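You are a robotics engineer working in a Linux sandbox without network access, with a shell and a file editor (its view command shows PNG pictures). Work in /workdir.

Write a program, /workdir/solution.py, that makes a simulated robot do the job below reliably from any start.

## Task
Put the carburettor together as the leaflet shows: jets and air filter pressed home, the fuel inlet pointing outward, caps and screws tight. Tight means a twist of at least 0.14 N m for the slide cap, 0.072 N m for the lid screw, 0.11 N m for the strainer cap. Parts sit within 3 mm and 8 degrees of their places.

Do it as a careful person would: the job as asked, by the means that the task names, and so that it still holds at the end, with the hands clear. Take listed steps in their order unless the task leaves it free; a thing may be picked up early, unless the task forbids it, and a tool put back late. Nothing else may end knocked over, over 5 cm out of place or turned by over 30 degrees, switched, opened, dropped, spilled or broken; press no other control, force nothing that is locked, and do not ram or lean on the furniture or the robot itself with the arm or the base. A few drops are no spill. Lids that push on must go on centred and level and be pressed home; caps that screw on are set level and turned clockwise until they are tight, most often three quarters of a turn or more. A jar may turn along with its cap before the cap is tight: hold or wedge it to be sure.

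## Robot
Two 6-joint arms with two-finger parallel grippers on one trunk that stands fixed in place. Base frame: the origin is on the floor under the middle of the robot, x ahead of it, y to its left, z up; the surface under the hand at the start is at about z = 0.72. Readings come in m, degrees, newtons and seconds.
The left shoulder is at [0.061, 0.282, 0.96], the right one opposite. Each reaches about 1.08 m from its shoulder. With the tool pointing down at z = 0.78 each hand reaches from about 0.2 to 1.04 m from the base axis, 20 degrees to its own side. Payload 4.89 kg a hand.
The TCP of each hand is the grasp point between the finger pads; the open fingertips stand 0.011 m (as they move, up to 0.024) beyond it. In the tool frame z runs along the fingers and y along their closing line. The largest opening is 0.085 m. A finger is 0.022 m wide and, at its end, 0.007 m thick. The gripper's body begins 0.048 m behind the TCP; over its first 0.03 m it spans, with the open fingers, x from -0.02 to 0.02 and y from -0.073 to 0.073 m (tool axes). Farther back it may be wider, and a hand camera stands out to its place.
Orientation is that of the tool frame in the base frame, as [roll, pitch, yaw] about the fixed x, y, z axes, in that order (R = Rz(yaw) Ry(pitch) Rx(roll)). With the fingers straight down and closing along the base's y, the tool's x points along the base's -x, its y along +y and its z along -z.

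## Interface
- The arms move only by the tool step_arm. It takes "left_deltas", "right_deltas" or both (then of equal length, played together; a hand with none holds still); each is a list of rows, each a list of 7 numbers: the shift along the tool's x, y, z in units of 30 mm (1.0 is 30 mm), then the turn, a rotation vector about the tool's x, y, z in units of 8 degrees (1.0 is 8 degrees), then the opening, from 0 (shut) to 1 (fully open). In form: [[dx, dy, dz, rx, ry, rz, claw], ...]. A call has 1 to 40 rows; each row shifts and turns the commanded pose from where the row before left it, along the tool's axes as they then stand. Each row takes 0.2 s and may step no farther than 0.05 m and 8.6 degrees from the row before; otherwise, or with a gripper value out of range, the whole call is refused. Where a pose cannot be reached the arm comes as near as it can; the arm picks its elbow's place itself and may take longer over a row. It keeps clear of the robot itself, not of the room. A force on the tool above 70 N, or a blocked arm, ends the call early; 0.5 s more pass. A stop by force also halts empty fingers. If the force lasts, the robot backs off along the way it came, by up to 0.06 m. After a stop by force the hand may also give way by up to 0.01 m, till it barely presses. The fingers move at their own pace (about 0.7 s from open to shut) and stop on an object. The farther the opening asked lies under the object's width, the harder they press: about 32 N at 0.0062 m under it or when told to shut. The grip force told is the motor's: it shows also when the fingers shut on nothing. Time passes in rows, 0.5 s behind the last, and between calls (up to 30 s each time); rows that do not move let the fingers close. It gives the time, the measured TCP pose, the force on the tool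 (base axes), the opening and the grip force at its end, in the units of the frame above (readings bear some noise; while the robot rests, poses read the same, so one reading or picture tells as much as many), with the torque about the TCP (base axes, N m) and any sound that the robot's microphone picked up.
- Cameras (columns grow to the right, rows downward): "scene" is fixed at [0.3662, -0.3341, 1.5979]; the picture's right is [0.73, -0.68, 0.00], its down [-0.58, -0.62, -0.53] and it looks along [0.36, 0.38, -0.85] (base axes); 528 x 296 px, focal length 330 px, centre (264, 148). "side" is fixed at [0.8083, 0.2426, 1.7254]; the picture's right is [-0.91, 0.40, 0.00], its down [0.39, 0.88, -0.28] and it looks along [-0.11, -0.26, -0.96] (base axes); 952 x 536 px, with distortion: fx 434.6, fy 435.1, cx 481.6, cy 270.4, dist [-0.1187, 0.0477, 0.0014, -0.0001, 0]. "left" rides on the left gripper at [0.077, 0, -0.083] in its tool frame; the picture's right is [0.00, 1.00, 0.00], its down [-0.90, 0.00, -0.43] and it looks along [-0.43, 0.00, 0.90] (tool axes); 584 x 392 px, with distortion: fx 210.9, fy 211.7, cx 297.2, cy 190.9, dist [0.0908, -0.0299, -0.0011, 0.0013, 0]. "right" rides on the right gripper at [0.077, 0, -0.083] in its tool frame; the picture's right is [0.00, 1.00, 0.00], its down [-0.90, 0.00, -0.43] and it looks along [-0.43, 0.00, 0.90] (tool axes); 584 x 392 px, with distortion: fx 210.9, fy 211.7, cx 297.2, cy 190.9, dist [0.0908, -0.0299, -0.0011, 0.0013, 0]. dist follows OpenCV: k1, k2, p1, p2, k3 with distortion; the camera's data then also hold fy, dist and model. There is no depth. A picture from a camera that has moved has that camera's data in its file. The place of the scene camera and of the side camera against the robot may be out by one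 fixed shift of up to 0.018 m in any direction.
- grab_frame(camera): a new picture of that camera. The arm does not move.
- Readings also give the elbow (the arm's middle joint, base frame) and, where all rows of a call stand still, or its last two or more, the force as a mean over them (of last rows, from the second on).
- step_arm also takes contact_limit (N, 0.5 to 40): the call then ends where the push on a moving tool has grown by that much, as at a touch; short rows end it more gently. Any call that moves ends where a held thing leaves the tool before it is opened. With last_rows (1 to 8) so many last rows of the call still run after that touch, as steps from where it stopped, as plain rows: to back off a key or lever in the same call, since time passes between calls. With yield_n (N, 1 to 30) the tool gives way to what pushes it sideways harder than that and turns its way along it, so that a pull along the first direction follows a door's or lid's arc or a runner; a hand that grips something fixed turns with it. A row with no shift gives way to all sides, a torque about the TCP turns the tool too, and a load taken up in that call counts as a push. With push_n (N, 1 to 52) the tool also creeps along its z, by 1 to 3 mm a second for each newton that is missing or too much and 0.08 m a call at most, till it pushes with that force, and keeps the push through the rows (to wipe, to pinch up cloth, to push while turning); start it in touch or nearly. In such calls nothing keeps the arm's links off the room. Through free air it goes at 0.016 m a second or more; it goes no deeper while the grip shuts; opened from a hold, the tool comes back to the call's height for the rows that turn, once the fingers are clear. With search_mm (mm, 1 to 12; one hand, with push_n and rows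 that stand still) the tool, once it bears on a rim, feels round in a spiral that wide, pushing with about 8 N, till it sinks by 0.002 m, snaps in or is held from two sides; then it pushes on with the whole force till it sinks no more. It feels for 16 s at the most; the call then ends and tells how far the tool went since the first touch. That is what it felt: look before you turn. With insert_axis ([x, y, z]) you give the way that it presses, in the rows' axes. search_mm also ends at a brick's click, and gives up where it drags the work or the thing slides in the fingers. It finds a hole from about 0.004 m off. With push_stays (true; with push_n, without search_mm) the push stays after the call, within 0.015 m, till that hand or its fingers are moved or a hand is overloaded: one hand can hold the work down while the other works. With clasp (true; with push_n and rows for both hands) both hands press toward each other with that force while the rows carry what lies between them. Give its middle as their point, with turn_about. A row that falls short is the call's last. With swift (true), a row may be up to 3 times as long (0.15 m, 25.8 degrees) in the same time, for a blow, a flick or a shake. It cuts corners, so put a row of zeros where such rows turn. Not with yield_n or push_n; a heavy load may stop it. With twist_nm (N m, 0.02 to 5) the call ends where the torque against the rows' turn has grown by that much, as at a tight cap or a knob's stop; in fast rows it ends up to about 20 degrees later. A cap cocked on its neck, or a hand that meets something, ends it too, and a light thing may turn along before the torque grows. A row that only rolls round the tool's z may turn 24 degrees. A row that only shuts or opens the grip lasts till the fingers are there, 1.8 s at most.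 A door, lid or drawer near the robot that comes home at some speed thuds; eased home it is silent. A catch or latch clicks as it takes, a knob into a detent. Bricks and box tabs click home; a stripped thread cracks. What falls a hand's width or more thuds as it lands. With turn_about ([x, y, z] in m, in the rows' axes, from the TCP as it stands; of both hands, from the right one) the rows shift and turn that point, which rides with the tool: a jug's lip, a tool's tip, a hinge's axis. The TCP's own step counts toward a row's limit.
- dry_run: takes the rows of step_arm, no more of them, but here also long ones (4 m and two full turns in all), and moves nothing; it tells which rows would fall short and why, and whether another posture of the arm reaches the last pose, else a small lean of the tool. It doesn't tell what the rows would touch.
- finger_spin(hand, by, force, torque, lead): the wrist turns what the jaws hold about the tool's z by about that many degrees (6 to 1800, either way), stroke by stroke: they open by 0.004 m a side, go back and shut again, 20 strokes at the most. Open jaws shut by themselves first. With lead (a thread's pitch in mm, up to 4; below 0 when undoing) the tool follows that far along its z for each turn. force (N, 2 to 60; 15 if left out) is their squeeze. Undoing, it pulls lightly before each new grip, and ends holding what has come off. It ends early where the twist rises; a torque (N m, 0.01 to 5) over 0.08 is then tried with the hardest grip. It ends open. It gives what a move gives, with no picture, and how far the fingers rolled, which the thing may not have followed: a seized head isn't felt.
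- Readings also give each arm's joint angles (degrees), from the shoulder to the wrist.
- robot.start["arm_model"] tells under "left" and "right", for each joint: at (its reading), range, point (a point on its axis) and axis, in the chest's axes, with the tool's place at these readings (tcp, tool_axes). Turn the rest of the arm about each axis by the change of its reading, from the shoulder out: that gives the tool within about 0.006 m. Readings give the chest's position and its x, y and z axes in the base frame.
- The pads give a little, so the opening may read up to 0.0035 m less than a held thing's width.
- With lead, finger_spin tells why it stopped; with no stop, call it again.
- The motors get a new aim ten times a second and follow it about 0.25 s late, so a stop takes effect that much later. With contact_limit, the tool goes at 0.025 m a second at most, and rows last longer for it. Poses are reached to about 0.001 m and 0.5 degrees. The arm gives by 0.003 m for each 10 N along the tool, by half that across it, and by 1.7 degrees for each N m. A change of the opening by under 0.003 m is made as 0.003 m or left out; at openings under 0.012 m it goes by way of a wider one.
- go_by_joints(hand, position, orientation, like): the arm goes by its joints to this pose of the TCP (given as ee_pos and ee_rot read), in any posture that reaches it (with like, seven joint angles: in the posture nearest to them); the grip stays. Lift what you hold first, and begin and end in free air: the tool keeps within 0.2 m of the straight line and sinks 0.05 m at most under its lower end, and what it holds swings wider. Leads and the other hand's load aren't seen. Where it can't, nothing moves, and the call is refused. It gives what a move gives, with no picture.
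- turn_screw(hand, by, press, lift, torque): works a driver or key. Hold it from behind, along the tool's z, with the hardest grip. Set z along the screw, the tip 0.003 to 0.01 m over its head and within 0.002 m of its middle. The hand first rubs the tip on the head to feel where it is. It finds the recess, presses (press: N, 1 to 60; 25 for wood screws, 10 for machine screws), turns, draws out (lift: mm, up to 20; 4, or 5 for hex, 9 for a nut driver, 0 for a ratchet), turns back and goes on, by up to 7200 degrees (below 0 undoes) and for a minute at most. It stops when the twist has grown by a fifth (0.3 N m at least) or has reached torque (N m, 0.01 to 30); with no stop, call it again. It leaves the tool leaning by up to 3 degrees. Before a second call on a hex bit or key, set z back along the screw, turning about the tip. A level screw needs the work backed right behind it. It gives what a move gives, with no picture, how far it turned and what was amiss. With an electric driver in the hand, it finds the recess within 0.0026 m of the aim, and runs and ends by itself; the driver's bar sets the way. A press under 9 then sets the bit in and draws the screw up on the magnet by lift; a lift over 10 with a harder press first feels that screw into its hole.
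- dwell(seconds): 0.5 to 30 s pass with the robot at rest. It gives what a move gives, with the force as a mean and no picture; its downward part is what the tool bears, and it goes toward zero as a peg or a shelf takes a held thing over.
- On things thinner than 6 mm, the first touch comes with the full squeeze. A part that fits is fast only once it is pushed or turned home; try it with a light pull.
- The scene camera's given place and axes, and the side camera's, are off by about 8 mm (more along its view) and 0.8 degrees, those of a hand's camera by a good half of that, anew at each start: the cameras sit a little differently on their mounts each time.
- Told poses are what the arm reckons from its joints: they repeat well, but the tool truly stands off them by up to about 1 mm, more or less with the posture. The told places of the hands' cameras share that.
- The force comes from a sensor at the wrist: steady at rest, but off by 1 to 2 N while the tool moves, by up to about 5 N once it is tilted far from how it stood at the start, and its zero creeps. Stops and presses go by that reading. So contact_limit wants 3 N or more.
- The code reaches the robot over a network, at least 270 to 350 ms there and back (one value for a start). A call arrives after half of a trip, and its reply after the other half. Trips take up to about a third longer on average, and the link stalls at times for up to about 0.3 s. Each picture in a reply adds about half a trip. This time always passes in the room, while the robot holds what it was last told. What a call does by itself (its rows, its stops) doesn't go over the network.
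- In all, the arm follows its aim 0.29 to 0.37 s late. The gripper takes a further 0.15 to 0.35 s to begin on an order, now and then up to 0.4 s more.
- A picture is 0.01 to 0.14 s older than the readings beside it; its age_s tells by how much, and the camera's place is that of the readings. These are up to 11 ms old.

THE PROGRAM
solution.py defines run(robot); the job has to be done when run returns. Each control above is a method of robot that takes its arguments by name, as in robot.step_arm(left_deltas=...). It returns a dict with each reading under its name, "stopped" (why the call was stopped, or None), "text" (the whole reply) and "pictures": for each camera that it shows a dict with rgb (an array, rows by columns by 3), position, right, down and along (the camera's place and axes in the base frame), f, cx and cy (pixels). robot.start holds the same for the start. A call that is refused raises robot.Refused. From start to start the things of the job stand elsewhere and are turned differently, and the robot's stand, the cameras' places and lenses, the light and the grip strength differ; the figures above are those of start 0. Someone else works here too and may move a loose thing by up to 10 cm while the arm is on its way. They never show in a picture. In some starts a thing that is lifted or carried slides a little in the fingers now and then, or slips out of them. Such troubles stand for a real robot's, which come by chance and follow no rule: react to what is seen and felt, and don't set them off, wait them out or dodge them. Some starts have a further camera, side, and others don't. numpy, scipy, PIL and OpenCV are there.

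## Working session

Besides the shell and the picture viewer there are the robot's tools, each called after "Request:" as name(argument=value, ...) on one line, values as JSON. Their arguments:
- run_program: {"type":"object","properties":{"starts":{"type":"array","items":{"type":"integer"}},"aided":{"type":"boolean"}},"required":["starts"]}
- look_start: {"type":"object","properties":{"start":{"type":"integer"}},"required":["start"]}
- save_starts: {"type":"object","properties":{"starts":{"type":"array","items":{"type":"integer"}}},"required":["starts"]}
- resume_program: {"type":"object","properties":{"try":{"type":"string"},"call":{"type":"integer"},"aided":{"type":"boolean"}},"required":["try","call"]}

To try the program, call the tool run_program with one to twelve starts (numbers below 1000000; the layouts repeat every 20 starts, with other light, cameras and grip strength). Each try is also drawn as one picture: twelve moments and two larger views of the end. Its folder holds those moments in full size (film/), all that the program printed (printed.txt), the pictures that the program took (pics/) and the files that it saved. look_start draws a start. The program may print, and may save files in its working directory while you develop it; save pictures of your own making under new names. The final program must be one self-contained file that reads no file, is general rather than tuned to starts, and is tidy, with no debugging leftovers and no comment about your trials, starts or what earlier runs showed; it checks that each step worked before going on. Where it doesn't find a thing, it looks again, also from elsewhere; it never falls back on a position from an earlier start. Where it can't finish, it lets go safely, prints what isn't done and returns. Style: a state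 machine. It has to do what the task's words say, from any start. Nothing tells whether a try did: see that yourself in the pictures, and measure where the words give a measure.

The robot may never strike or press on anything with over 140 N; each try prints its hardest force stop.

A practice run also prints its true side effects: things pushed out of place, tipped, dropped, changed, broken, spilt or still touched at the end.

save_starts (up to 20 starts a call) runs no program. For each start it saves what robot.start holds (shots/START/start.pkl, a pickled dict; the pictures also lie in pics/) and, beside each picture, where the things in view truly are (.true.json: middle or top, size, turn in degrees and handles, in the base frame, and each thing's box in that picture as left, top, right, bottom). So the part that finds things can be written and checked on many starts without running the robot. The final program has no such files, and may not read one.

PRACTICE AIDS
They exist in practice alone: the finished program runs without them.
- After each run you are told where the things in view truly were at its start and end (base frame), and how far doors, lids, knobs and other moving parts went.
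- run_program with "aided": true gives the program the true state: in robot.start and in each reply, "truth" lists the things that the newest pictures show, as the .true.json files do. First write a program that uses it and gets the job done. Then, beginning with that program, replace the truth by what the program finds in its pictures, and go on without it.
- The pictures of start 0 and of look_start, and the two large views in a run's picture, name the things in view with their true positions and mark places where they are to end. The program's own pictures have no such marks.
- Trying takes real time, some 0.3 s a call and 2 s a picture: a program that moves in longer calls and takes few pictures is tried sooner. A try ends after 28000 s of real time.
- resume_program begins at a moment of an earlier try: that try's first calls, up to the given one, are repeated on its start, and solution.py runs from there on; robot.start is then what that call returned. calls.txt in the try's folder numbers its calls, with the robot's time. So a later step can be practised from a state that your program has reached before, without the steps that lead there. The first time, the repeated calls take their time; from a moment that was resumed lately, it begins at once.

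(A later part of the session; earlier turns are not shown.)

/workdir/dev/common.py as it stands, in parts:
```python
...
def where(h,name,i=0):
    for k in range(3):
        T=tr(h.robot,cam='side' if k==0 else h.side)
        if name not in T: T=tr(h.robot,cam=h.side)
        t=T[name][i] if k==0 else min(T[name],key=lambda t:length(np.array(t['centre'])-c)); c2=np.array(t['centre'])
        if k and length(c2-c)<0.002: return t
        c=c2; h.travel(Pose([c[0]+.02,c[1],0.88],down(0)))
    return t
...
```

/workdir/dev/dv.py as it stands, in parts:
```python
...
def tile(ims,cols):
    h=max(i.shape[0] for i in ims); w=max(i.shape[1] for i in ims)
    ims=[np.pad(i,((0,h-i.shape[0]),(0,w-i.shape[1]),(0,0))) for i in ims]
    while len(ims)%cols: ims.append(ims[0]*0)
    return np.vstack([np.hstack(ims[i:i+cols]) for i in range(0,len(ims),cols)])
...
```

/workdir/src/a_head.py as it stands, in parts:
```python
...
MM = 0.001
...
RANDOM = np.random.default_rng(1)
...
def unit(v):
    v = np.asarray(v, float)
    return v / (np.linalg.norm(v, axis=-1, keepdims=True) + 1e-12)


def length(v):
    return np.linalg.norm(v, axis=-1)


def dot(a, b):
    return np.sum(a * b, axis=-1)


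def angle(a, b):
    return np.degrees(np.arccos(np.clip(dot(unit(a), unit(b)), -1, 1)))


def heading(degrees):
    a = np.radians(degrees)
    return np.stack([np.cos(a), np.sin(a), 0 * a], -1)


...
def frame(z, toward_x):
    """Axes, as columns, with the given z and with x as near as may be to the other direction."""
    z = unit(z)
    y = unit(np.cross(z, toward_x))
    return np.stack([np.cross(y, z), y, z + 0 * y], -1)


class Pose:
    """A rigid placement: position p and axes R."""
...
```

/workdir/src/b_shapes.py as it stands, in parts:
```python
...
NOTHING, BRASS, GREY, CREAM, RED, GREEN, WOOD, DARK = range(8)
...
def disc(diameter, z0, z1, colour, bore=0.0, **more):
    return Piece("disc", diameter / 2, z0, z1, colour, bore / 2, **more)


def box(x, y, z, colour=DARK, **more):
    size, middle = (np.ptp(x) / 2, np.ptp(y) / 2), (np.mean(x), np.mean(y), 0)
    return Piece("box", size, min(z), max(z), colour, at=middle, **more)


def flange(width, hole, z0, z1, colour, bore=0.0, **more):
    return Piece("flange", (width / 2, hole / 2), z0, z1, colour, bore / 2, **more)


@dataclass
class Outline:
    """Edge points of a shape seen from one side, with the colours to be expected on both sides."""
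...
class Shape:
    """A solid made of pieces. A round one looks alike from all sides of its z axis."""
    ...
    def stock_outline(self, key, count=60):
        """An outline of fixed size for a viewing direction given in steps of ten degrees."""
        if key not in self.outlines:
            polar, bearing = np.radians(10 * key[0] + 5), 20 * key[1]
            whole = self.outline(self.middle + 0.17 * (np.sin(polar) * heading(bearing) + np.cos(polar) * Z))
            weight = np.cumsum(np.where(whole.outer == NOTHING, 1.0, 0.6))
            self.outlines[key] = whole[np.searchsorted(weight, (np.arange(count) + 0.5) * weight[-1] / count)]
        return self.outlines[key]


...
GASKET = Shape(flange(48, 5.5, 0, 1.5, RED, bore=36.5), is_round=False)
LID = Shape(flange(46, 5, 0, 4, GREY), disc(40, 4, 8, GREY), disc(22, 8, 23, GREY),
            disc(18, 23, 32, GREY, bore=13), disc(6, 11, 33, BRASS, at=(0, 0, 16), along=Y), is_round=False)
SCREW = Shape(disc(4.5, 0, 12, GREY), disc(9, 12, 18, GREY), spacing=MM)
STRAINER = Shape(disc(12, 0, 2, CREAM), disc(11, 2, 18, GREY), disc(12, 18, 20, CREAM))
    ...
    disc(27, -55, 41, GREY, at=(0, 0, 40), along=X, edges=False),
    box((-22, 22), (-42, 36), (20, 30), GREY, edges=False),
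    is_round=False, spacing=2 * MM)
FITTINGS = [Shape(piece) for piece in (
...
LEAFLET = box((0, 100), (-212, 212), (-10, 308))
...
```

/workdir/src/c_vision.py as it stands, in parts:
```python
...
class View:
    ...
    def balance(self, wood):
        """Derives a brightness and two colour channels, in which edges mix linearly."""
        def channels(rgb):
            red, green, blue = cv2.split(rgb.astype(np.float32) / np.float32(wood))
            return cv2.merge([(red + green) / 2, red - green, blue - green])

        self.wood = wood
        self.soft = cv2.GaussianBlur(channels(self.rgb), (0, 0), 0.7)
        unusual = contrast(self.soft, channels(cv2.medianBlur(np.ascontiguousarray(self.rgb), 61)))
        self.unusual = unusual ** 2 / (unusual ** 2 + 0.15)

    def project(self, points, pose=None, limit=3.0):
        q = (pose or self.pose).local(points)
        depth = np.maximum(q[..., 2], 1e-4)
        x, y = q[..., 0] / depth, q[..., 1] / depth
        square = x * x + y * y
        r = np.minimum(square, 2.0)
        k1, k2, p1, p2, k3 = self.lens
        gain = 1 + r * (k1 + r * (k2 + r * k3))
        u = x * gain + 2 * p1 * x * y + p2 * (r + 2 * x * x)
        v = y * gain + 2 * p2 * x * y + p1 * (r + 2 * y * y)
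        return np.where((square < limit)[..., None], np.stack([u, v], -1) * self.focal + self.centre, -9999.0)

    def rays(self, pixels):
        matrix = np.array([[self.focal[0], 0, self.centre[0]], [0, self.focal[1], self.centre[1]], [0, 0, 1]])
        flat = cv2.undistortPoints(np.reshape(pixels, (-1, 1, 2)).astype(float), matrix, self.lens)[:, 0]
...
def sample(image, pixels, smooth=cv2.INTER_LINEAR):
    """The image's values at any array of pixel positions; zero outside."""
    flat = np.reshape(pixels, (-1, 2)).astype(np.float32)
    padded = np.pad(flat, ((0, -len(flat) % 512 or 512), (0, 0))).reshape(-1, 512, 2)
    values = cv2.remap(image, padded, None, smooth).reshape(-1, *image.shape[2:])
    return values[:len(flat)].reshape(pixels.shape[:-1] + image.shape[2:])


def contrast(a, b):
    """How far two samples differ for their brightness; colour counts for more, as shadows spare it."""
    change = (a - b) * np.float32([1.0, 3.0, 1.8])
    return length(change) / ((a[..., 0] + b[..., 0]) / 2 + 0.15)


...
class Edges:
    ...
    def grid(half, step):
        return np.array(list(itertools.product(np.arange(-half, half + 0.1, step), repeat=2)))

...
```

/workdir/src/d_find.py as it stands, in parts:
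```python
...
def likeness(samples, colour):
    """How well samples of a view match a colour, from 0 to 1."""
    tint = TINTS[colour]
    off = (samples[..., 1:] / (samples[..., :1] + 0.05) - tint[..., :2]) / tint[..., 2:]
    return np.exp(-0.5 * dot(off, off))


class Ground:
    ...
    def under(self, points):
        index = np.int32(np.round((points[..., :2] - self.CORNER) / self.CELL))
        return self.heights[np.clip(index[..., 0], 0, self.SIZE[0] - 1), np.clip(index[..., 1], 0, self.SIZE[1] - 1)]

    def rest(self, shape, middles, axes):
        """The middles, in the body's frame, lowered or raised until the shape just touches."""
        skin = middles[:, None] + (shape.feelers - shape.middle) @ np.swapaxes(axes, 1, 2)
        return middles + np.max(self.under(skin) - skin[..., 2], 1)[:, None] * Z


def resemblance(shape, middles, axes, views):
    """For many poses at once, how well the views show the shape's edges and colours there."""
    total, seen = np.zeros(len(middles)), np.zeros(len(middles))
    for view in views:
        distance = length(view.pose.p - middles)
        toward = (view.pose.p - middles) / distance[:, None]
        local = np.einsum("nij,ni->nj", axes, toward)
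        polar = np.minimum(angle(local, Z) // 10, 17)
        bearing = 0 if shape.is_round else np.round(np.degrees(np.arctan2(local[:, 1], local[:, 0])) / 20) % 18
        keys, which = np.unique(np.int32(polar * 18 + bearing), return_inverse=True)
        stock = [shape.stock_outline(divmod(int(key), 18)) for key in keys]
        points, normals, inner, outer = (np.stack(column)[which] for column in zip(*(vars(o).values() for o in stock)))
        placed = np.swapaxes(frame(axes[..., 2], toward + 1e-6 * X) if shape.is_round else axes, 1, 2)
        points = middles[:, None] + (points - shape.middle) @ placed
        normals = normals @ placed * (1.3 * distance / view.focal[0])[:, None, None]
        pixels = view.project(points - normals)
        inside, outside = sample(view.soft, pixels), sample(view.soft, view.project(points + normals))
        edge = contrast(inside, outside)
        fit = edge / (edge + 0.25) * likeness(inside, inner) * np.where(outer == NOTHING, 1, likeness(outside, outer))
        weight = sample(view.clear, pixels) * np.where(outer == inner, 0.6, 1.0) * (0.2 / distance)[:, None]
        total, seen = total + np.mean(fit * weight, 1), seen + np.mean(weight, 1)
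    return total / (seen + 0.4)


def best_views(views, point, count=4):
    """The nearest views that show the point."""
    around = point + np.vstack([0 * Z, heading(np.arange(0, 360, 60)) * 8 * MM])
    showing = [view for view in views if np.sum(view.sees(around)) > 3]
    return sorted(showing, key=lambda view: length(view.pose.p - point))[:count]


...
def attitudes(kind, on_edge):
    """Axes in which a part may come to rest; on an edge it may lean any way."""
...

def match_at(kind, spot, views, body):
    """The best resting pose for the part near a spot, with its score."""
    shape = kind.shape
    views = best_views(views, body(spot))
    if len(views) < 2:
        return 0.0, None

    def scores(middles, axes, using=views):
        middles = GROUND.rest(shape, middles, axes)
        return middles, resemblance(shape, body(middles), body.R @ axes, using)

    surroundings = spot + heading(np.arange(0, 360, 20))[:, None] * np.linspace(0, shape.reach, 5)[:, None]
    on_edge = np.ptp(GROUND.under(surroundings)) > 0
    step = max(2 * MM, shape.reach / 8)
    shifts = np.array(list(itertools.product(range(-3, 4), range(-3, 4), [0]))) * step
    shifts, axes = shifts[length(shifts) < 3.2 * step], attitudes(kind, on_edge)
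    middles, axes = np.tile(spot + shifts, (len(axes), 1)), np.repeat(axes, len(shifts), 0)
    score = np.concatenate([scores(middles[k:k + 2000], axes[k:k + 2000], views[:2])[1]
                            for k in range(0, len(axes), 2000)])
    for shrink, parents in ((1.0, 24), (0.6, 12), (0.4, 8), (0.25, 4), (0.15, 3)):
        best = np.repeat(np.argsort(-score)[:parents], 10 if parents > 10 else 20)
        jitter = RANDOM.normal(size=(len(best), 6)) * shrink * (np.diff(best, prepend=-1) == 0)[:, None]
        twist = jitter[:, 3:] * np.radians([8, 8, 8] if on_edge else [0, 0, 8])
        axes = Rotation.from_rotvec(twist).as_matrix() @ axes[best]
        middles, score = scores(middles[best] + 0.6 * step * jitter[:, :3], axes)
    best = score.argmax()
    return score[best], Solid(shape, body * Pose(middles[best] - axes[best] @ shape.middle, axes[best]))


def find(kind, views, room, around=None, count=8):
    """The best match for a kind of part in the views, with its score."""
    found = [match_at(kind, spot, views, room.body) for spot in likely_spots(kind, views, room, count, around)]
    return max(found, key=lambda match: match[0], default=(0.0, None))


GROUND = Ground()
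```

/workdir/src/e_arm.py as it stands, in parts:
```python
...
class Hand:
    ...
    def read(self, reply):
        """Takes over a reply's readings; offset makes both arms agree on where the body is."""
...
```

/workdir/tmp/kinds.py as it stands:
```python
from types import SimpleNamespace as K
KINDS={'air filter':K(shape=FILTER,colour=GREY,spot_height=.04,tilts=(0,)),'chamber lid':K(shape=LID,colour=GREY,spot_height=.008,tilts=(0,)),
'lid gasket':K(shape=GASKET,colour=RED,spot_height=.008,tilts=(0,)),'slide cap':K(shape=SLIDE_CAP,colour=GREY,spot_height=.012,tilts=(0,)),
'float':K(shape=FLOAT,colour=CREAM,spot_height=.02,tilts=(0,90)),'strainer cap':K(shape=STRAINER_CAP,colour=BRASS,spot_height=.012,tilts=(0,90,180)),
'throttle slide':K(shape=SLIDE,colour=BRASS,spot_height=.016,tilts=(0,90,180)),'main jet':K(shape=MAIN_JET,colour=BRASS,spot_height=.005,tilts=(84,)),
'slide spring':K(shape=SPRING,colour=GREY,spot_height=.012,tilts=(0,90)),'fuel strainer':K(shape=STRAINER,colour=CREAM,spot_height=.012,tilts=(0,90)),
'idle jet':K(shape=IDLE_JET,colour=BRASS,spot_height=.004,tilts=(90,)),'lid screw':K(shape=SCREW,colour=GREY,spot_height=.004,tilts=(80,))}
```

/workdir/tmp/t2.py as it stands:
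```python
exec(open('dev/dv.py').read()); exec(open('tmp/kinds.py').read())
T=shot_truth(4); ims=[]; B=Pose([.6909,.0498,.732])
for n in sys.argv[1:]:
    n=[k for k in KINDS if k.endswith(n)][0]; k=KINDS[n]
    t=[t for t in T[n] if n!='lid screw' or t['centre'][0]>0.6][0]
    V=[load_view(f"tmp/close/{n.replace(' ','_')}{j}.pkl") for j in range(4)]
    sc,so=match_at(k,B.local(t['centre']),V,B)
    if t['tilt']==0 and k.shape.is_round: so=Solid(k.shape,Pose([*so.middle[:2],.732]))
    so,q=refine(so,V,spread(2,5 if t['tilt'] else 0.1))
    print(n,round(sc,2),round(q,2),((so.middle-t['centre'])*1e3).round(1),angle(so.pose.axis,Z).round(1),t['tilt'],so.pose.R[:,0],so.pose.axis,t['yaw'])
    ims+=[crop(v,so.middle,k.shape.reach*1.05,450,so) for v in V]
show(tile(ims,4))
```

View /workdir/tmp/a.png

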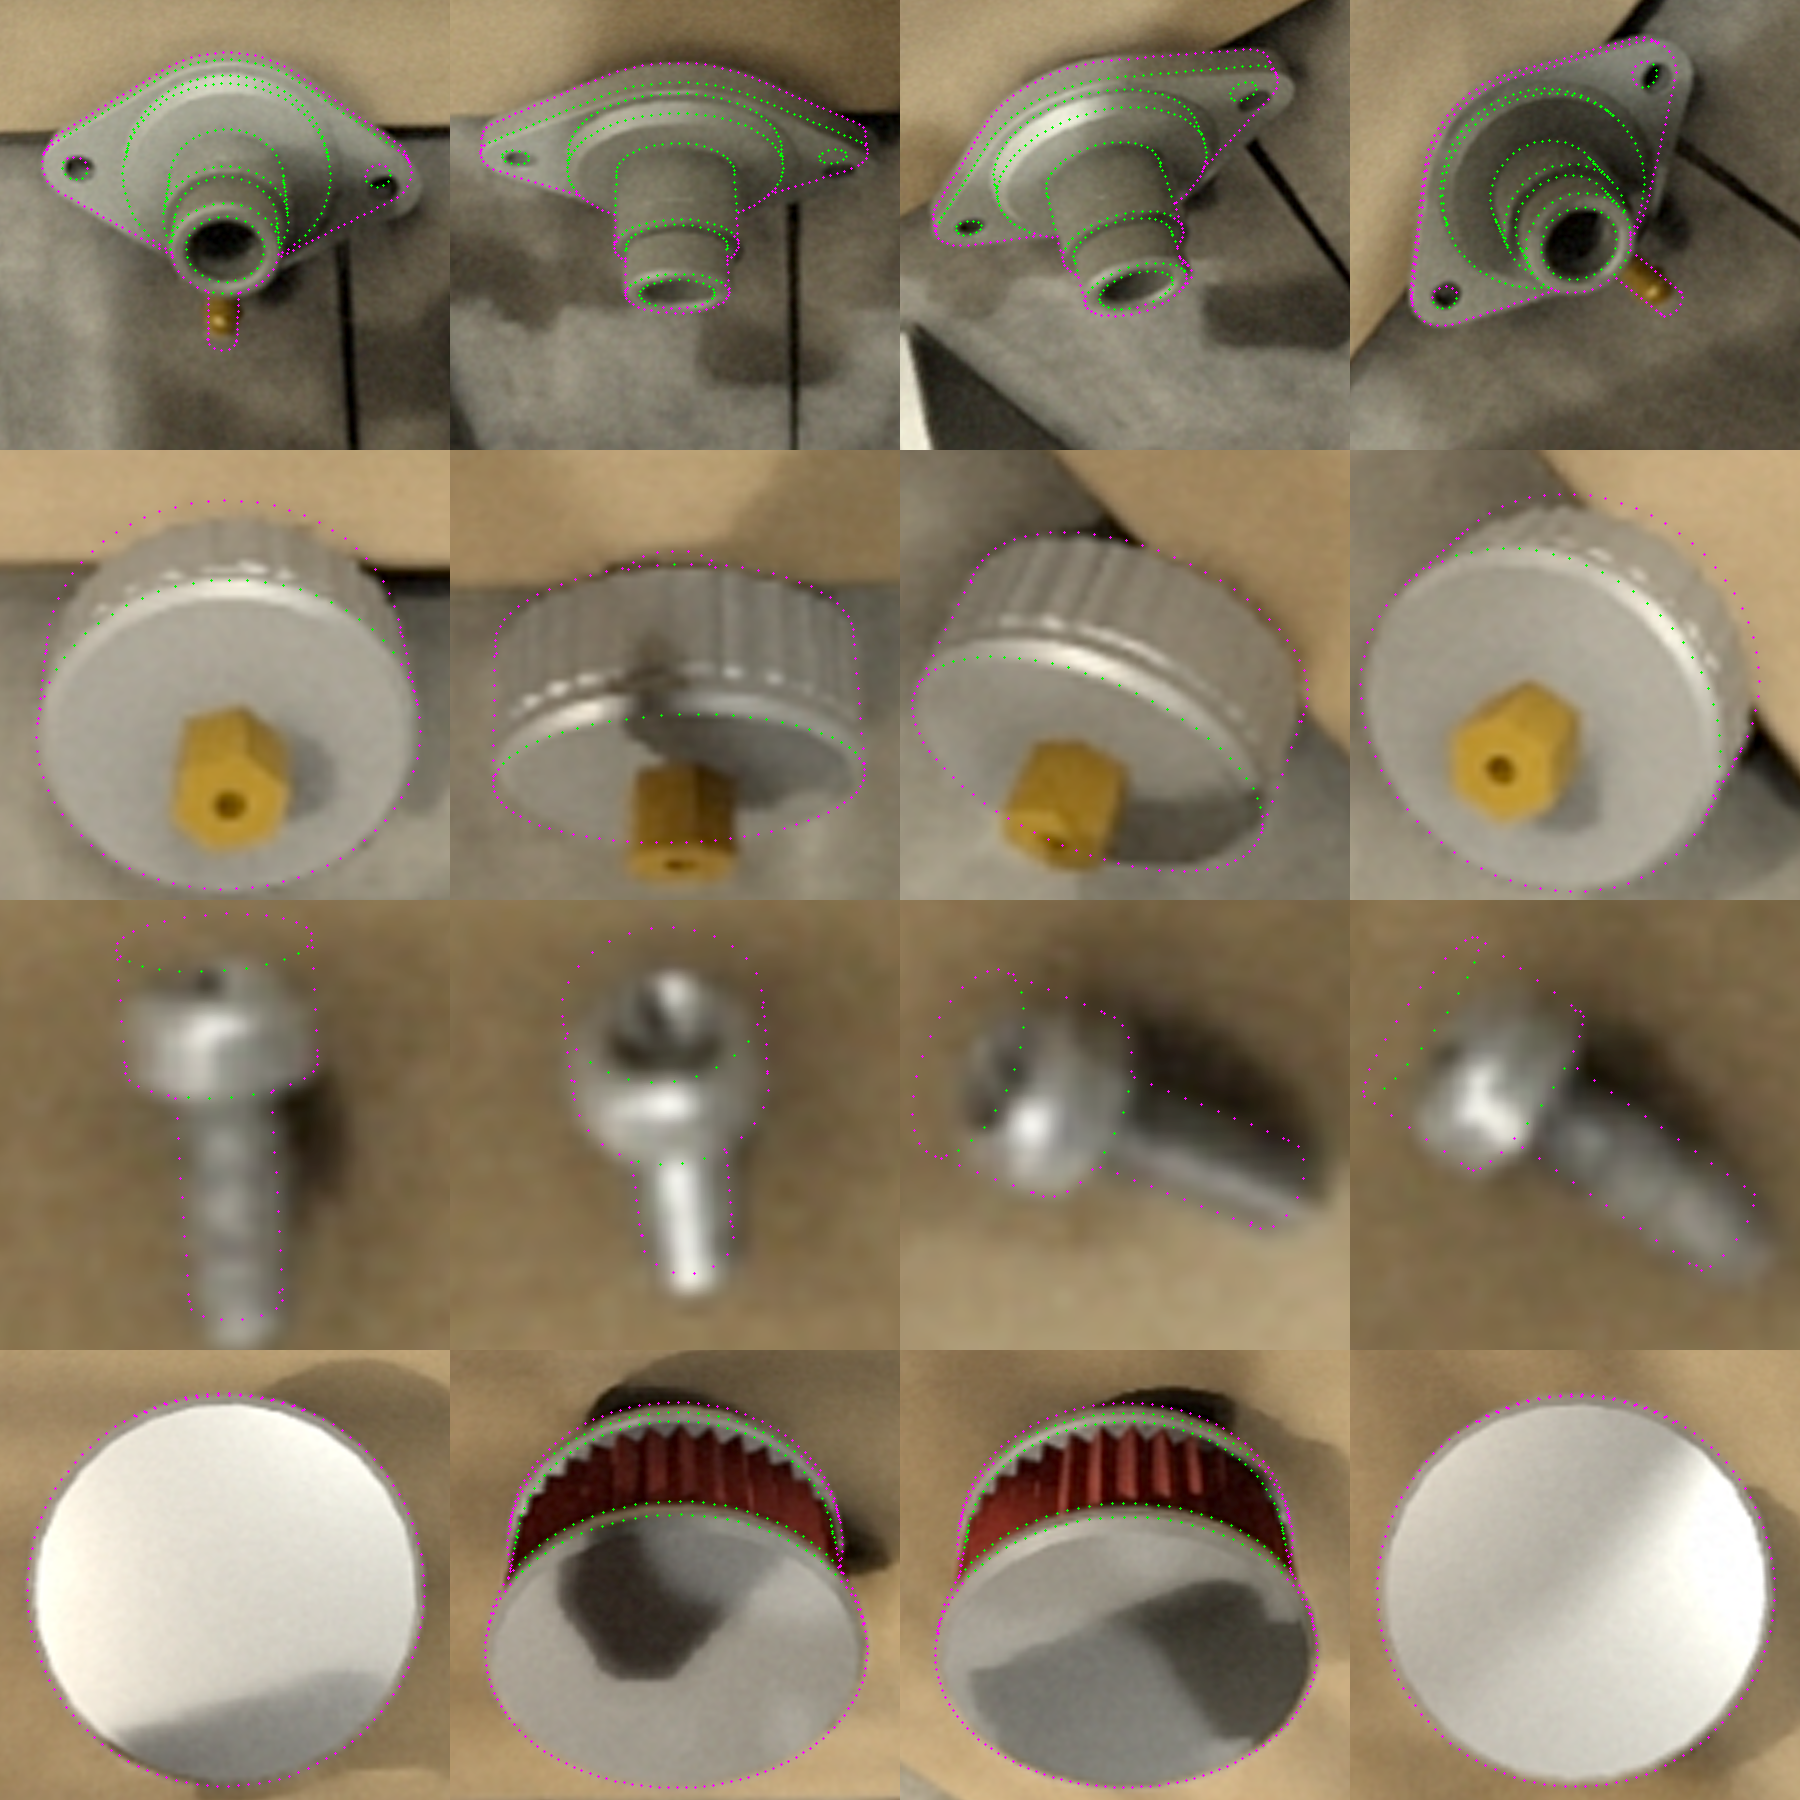

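```bash
cd /workdir; python3 - <<'E'
s=open('src/c_vision.py').read()
s=s.replace('''        self.unusual = unusual ** 2 / (unusual ** 2 + 0.15)
''','''        self.unusual = unusual ** 2 / (unusual ** 2 + 0.15)
        self.grains = {}

    def grain(self, blur):
        """Edge strength from 0 to 1, as a vector at twice the edge's angle, spread over blur pixels."""
        if not self.grains:
            across, upward = (cv2.Sobel(self.soft * CHANNEL_WEIGHTS, -1, *order) / 4 for order in ((1, 0), (0, 1)))
            power = dot(across, across) + dot(upward, upward) + 1e-9
            strength = np.sqrt(power) / (self.soft[..., 0] + 0.15)
            strength = np.maximum(strength - 0.7 * cv2.medianBlur(strength, 5).clip(0, 0.06), 0)
            doubled = cv2.merge([dot(across, across) - dot(upward, upward), 2 * dot(across, upward)])
            self.grains[0] = doubled * (strength / (strength + 0.15) / power)[..., None]
        if blur not in self.grains:
            self.grains[blur] = cv2.GaussianBlur(self.grains[0], (0, 0), blur) * (1 + blur / 4)
        return self.grains[blur]
''')
s=s.replace("np.float32([1.0, 3.0, 1.8])","CHANNEL_WEIGHTS")
s=s.replace('''@dataclass
class Solid:''','''CHANNEL_WEIGHTS = np.float32([1.0, 3.0, 1.8])


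@dataclass
class Solid:''')
open('src/c_vision.py','w').write(s)
s=open('src/b_shapes.py').read()
s=s.replace('''            weight = np.cumsum(np.where(whole.outer == NOTHING, 1.0, 0.6))
            self.outlines[key] = whole[np.searchsorted(weight, (np.arange(count) + 0.5) * weight[-1] / count)]
''','''            weight = np.cumsum(np.where(whole.outer == whole.inner, 0.5, 1.0))
            few = whole[np.searchsorted(weight, (np.arange(count) + 0.5) * weight[-1] / count)]
            extent = weight[-1] * self.spacing / (2 * np.pi * self.reach)
            self.outlines[key] = (np.float32(few.points - self.middle), np.float32(few.normals), few.inner, extent)
''')
s=s.replace('''"""An outline of fixed size for a viewing direction given in steps of ten degrees."""''','''"""Points, normals, colours and relative length of the outline from a direction on a coarse grid."""''')
s=s.replace('''LID = Shape(flange(46, 5, 0, 4, GREY), disc(40, 4, 8, GREY), disc(22, 8, 23, GREY),
            disc(18, 23, 32, GREY, bore=13), disc(6, 11, 33, BRASS, at=(0, 0, 16), along=Y), is_round=False)
SCREW = Shape(disc(4.5, 0, 12, GREY), disc(9, 12, 18, GREY), spacing=MM)''','''LID = Shape(flange(48, 5, 0, 4, GREY), disc(41, 4, 8, GREY), disc(22, 8, 23, GREY),
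            disc(18, 23, 32, GREY, bore=13), disc(6, 11, 32, BRASS, at=(0, 0, 16), along=Y), is_round=False)
SCREW = Shape(disc(4, 0, 12.5, GREY), disc(9, 12.5, 16.3, GREY), disc(6, 16.3, 17.8, GREY), spacing=MM)''')
s=s.replace("    box((-22, 22), (-42, 36), (20, 30), GREY, edges=False),\n","    box((-22, 22), (-42, 36), (20, 30), GREY, edges=False), box((-21, 21), (-82, -48), (7, 8), GREY, edges=False),\n")
open('src/b_shapes.py','w').write(s)
s=open('src/d_find.py').read()
a=s.index('def resemblance'); b=s.index('def best_views')
s=s[:a]+'''def resemblance(shape, middles, axes, views, blur=0):
    """For many poses at once, how much more of the shape's edges and colours the views show than chance would."""
    total, weights = np.zeros(len(middles)), 0.3
    for view in views:
        distance = length(view.pose.p - middles)
        toward = (view.pose.p - middles) / distance[:, None]
        local = np.einsum("nij,ni->nj", axes, toward)
        polar = np.minimum(angle(local, Z) // 10, 17)
        bearing = 0 if shape.is_round else np.round(np.degrees(np.arctan2(local[:, 1], local[:, 0])) / 20) % 18
        keys, which = np.unique(np.int32(polar * 18 + bearing), return_inverse=True)
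        stock = [shape.stock_outline(divmod(int(key), 18)) for key in keys]
        points, normals, colours, extent = (np.stack(column)[which] for column in zip(*stock))
        placed = np.swapaxes(frame(axes[..., 2], toward + 1e-6 * X) if shape.is_round else axes, 1, 2)
        points = middles[:, None] + points @ placed
        inward = normals @ placed * (-(1.4 + blur / 2) * distance / view.focal[0])[:, None, None]
        pixels, inner = view.project(points), view.project(points + inward)
        x, y = np.moveaxis(unit(inner - pixels), -1, 0)
        grain = sample(view.grain(blur), pixels)
        edge = np.maximum(grain[..., 0] * (x * x - y * y) + grain[..., 1] * 2 * x * y, 0)
        seen = sample(view.clear, inner)
        fit = (edge * likeness(sample(view.soft, inner), colours) - 0.1) * seen
        weight = 0.2 / distance.mean() * seen.mean()
        total, weights = total + extent * fit.mean(1) * 0.2 / distance.mean(), weights + weight
    return total / weights


'''+s[b:]
a=s.index('def match_at'); b=s.index('def find(')
s=s[:a]+'''def match_at(kind, spot, views, room):
    """The best resting pose for the part near a spot, with its score."""
    shape, body = kind.shape, room.body
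    views = best_views(views, body(spot))
    if len(views) < 2:
        return 0.0, None

    def scores(middles, axes, slack, using=views):
        middles = GROUND.rest(shape, middles, axes)
        blur = round(slack * view_scale * 2) / 2
        inside_leaflet = LEAFLET.distance(room.leaflet.local(body(middles))) < -3 * MM
        return middles, resemblance(shape, body(middles), body.R @ axes, using, blur) - inside_leaflet

    view_scale = views[0].focal[0] / length(views[0].pose.p - body(spot))
    surroundings = spot + heading(np.arange(0, 360, 20))[:, None] * np.linspace(0, shape.reach, 5)[:, None]
    on_edge = np.ptp(GROUND.under(surroundings)) > 0
    step = max(2 * MM, shape.reach / 6)
    shifts = np.array(list(itertools.product(range(-3, 4), range(-3, 4), [0]))) * step
    shifts, axes = shifts[length(shifts) < 3.2 * step], attitudes(kind, on_edge)
    middles, axes = np.tile(spot + shifts, (len(axes), 1)), np.repeat(axes, len(shifts), 0)
    score = np.concatenate([scores(middles[k:k + 2000], axes[k:k + 2000], step / 2, views[:2])[1]
                            for k in range(0, len(axes), 2000)])
    best = np.argsort(-score)[:24]
    middles, axes = middles[best], axes[best]
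    for shrink, survivors in ((1.0, 16), (0.7, 12), (0.5, 8), (0.35, 6), (0.25, 4), (0.18, 3), (0.12, 2), (0.08, 1)):
        brood = 240 // len(axes)
        jitter = RANDOM.normal(size=(len(axes) * brood, 6)) * shrink * (np.arange(len(axes) * brood) % brood > 0)[:, None]
        twist = Rotation.from_rotvec(jitter[:, 3:] * np.radians([8, 8, 8] if on_edge else [0, 0, 8]))
        axes = twist.as_matrix() @ np.repeat(axes, brood, 0)
        middles, score = scores(np.repeat(middles, brood, 0) + 0.6 * step * jitter[:, :3], axes,
                                max(shrink - 0.25, 0) * step / 2)
        best = score.reshape(-1, brood).argmax(1) + np.arange(0, len(score), brood)
        best = best[np.argsort(-score[best])[:survivors]]
        middles, axes, score = middles[best], axes[best], score[best]
    return score[0], Solid(shape, body * Pose(middles[0] - axes[0] @ shape.middle, axes[0]))


'''+s[b:]
s=s.replace("match_at(kind, spot, views, room.body)","match_at(kind, spot, views, room)")
open('src/d_find.py','w').write(s)
E
sed -i 's/V,B)$/V,room)/; s/B=Pose(\[.6909,.0498,.732\])/B=Pose([.6909,.0498,.732]); room=Room(); room.settle(B)/; s/1.05,450/1.05,300/' tmp/t2.py
python3 tmp/t2.py "chamber lid" "slide cap" screw "main jet" "idle jet" float  "strainer cap" "fuel strainer" "e slide" spring gasket filter; sed -i 's/show(tile(ims,4))/show(tile(ims,8))/' tmp/t2.py; python3 -c "
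import cv2,numpy as np
a=cv2.imread('/workdir/tmp/a.png'); h=a.shape[0]//2; cv2.imwrite('/workdir/tmp/a.png',np.hstack([a[:h],a[h:]]))"
```

```text
chamber lid 0.16 0.55 [1.5 0.8 1.6] 21.5 22 [-0.0619 -0.9965  0.0563] [0.3656 0.0298 0.9303] 175.0
slide cap 0.38 0.63 [ 0.6  0.2 -1.7] 24.9 26 [ 0.8973  0.1497 -0.4151] [ 0.421  -0.0085  0.907 ] 134.0
lid screw 0.25 0.59 [0.8 1.9 1.1] 85.6 80 [0.0679 0.1044 0.9922] [-0.9938 -0.0802  0.0764] 59.0
main jet 0.35 0.74 [ 0.4  0.5 -1. ] 84.0 84 [0.7655 0.3201 0.5581] [-0.448   0.8878  0.1052] 6.0
idle jet 0.34 0.86 [ 0.9  0.6 -0.2] 91.3 90 [ 0.489   0.5883 -0.644 ] [ 0.756  -0.6542 -0.0235] 49.0
float 0.38 0.82 [ 1.5  1.5 -2. ] 0.0 0 [1.     0.     0.0004] [-0.0004  0.0002  1.    ] -18.0
strainer cap 0.83 0.42 [-3.6  2.1  1.7] 0.0 0 [1. 0. 0.] [-0.      0.0001  1.    ] -58.0
fuel strainer 0.36 0.71 [1.3 1.2 0.4] 0.0 0 [ 1.     -0.     -0.0001] [0.0001 0.     1.    ] -174.0
throttle slide 0.66 0.77 [ 0.8  0.2 -1.2] 0.0 0 [1.     0.     0.0002] [-0.0002 -0.0006  1.    ] 97.0
slide spring 0.47 0.78 [ 0.5  0.5 -0.2] 0.0 0 [ 1.      0.     -0.0001] [ 0.0001 -0.0002  1.    ] -175.0
lid gasket 1.27 0.66 [1.3 1.5 0.1] 1.9 0 [-0.9998 -0.0047 -0.0183] [-0.0184  0.0268  0.9995] -90.0
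air filter 0.42 0.63 [ 0.9  0.2 -1.3] 0.0 0 [ 1.     -0.     -0.0006] [ 0.0006 -0.0003  1.    ] -107.0
```

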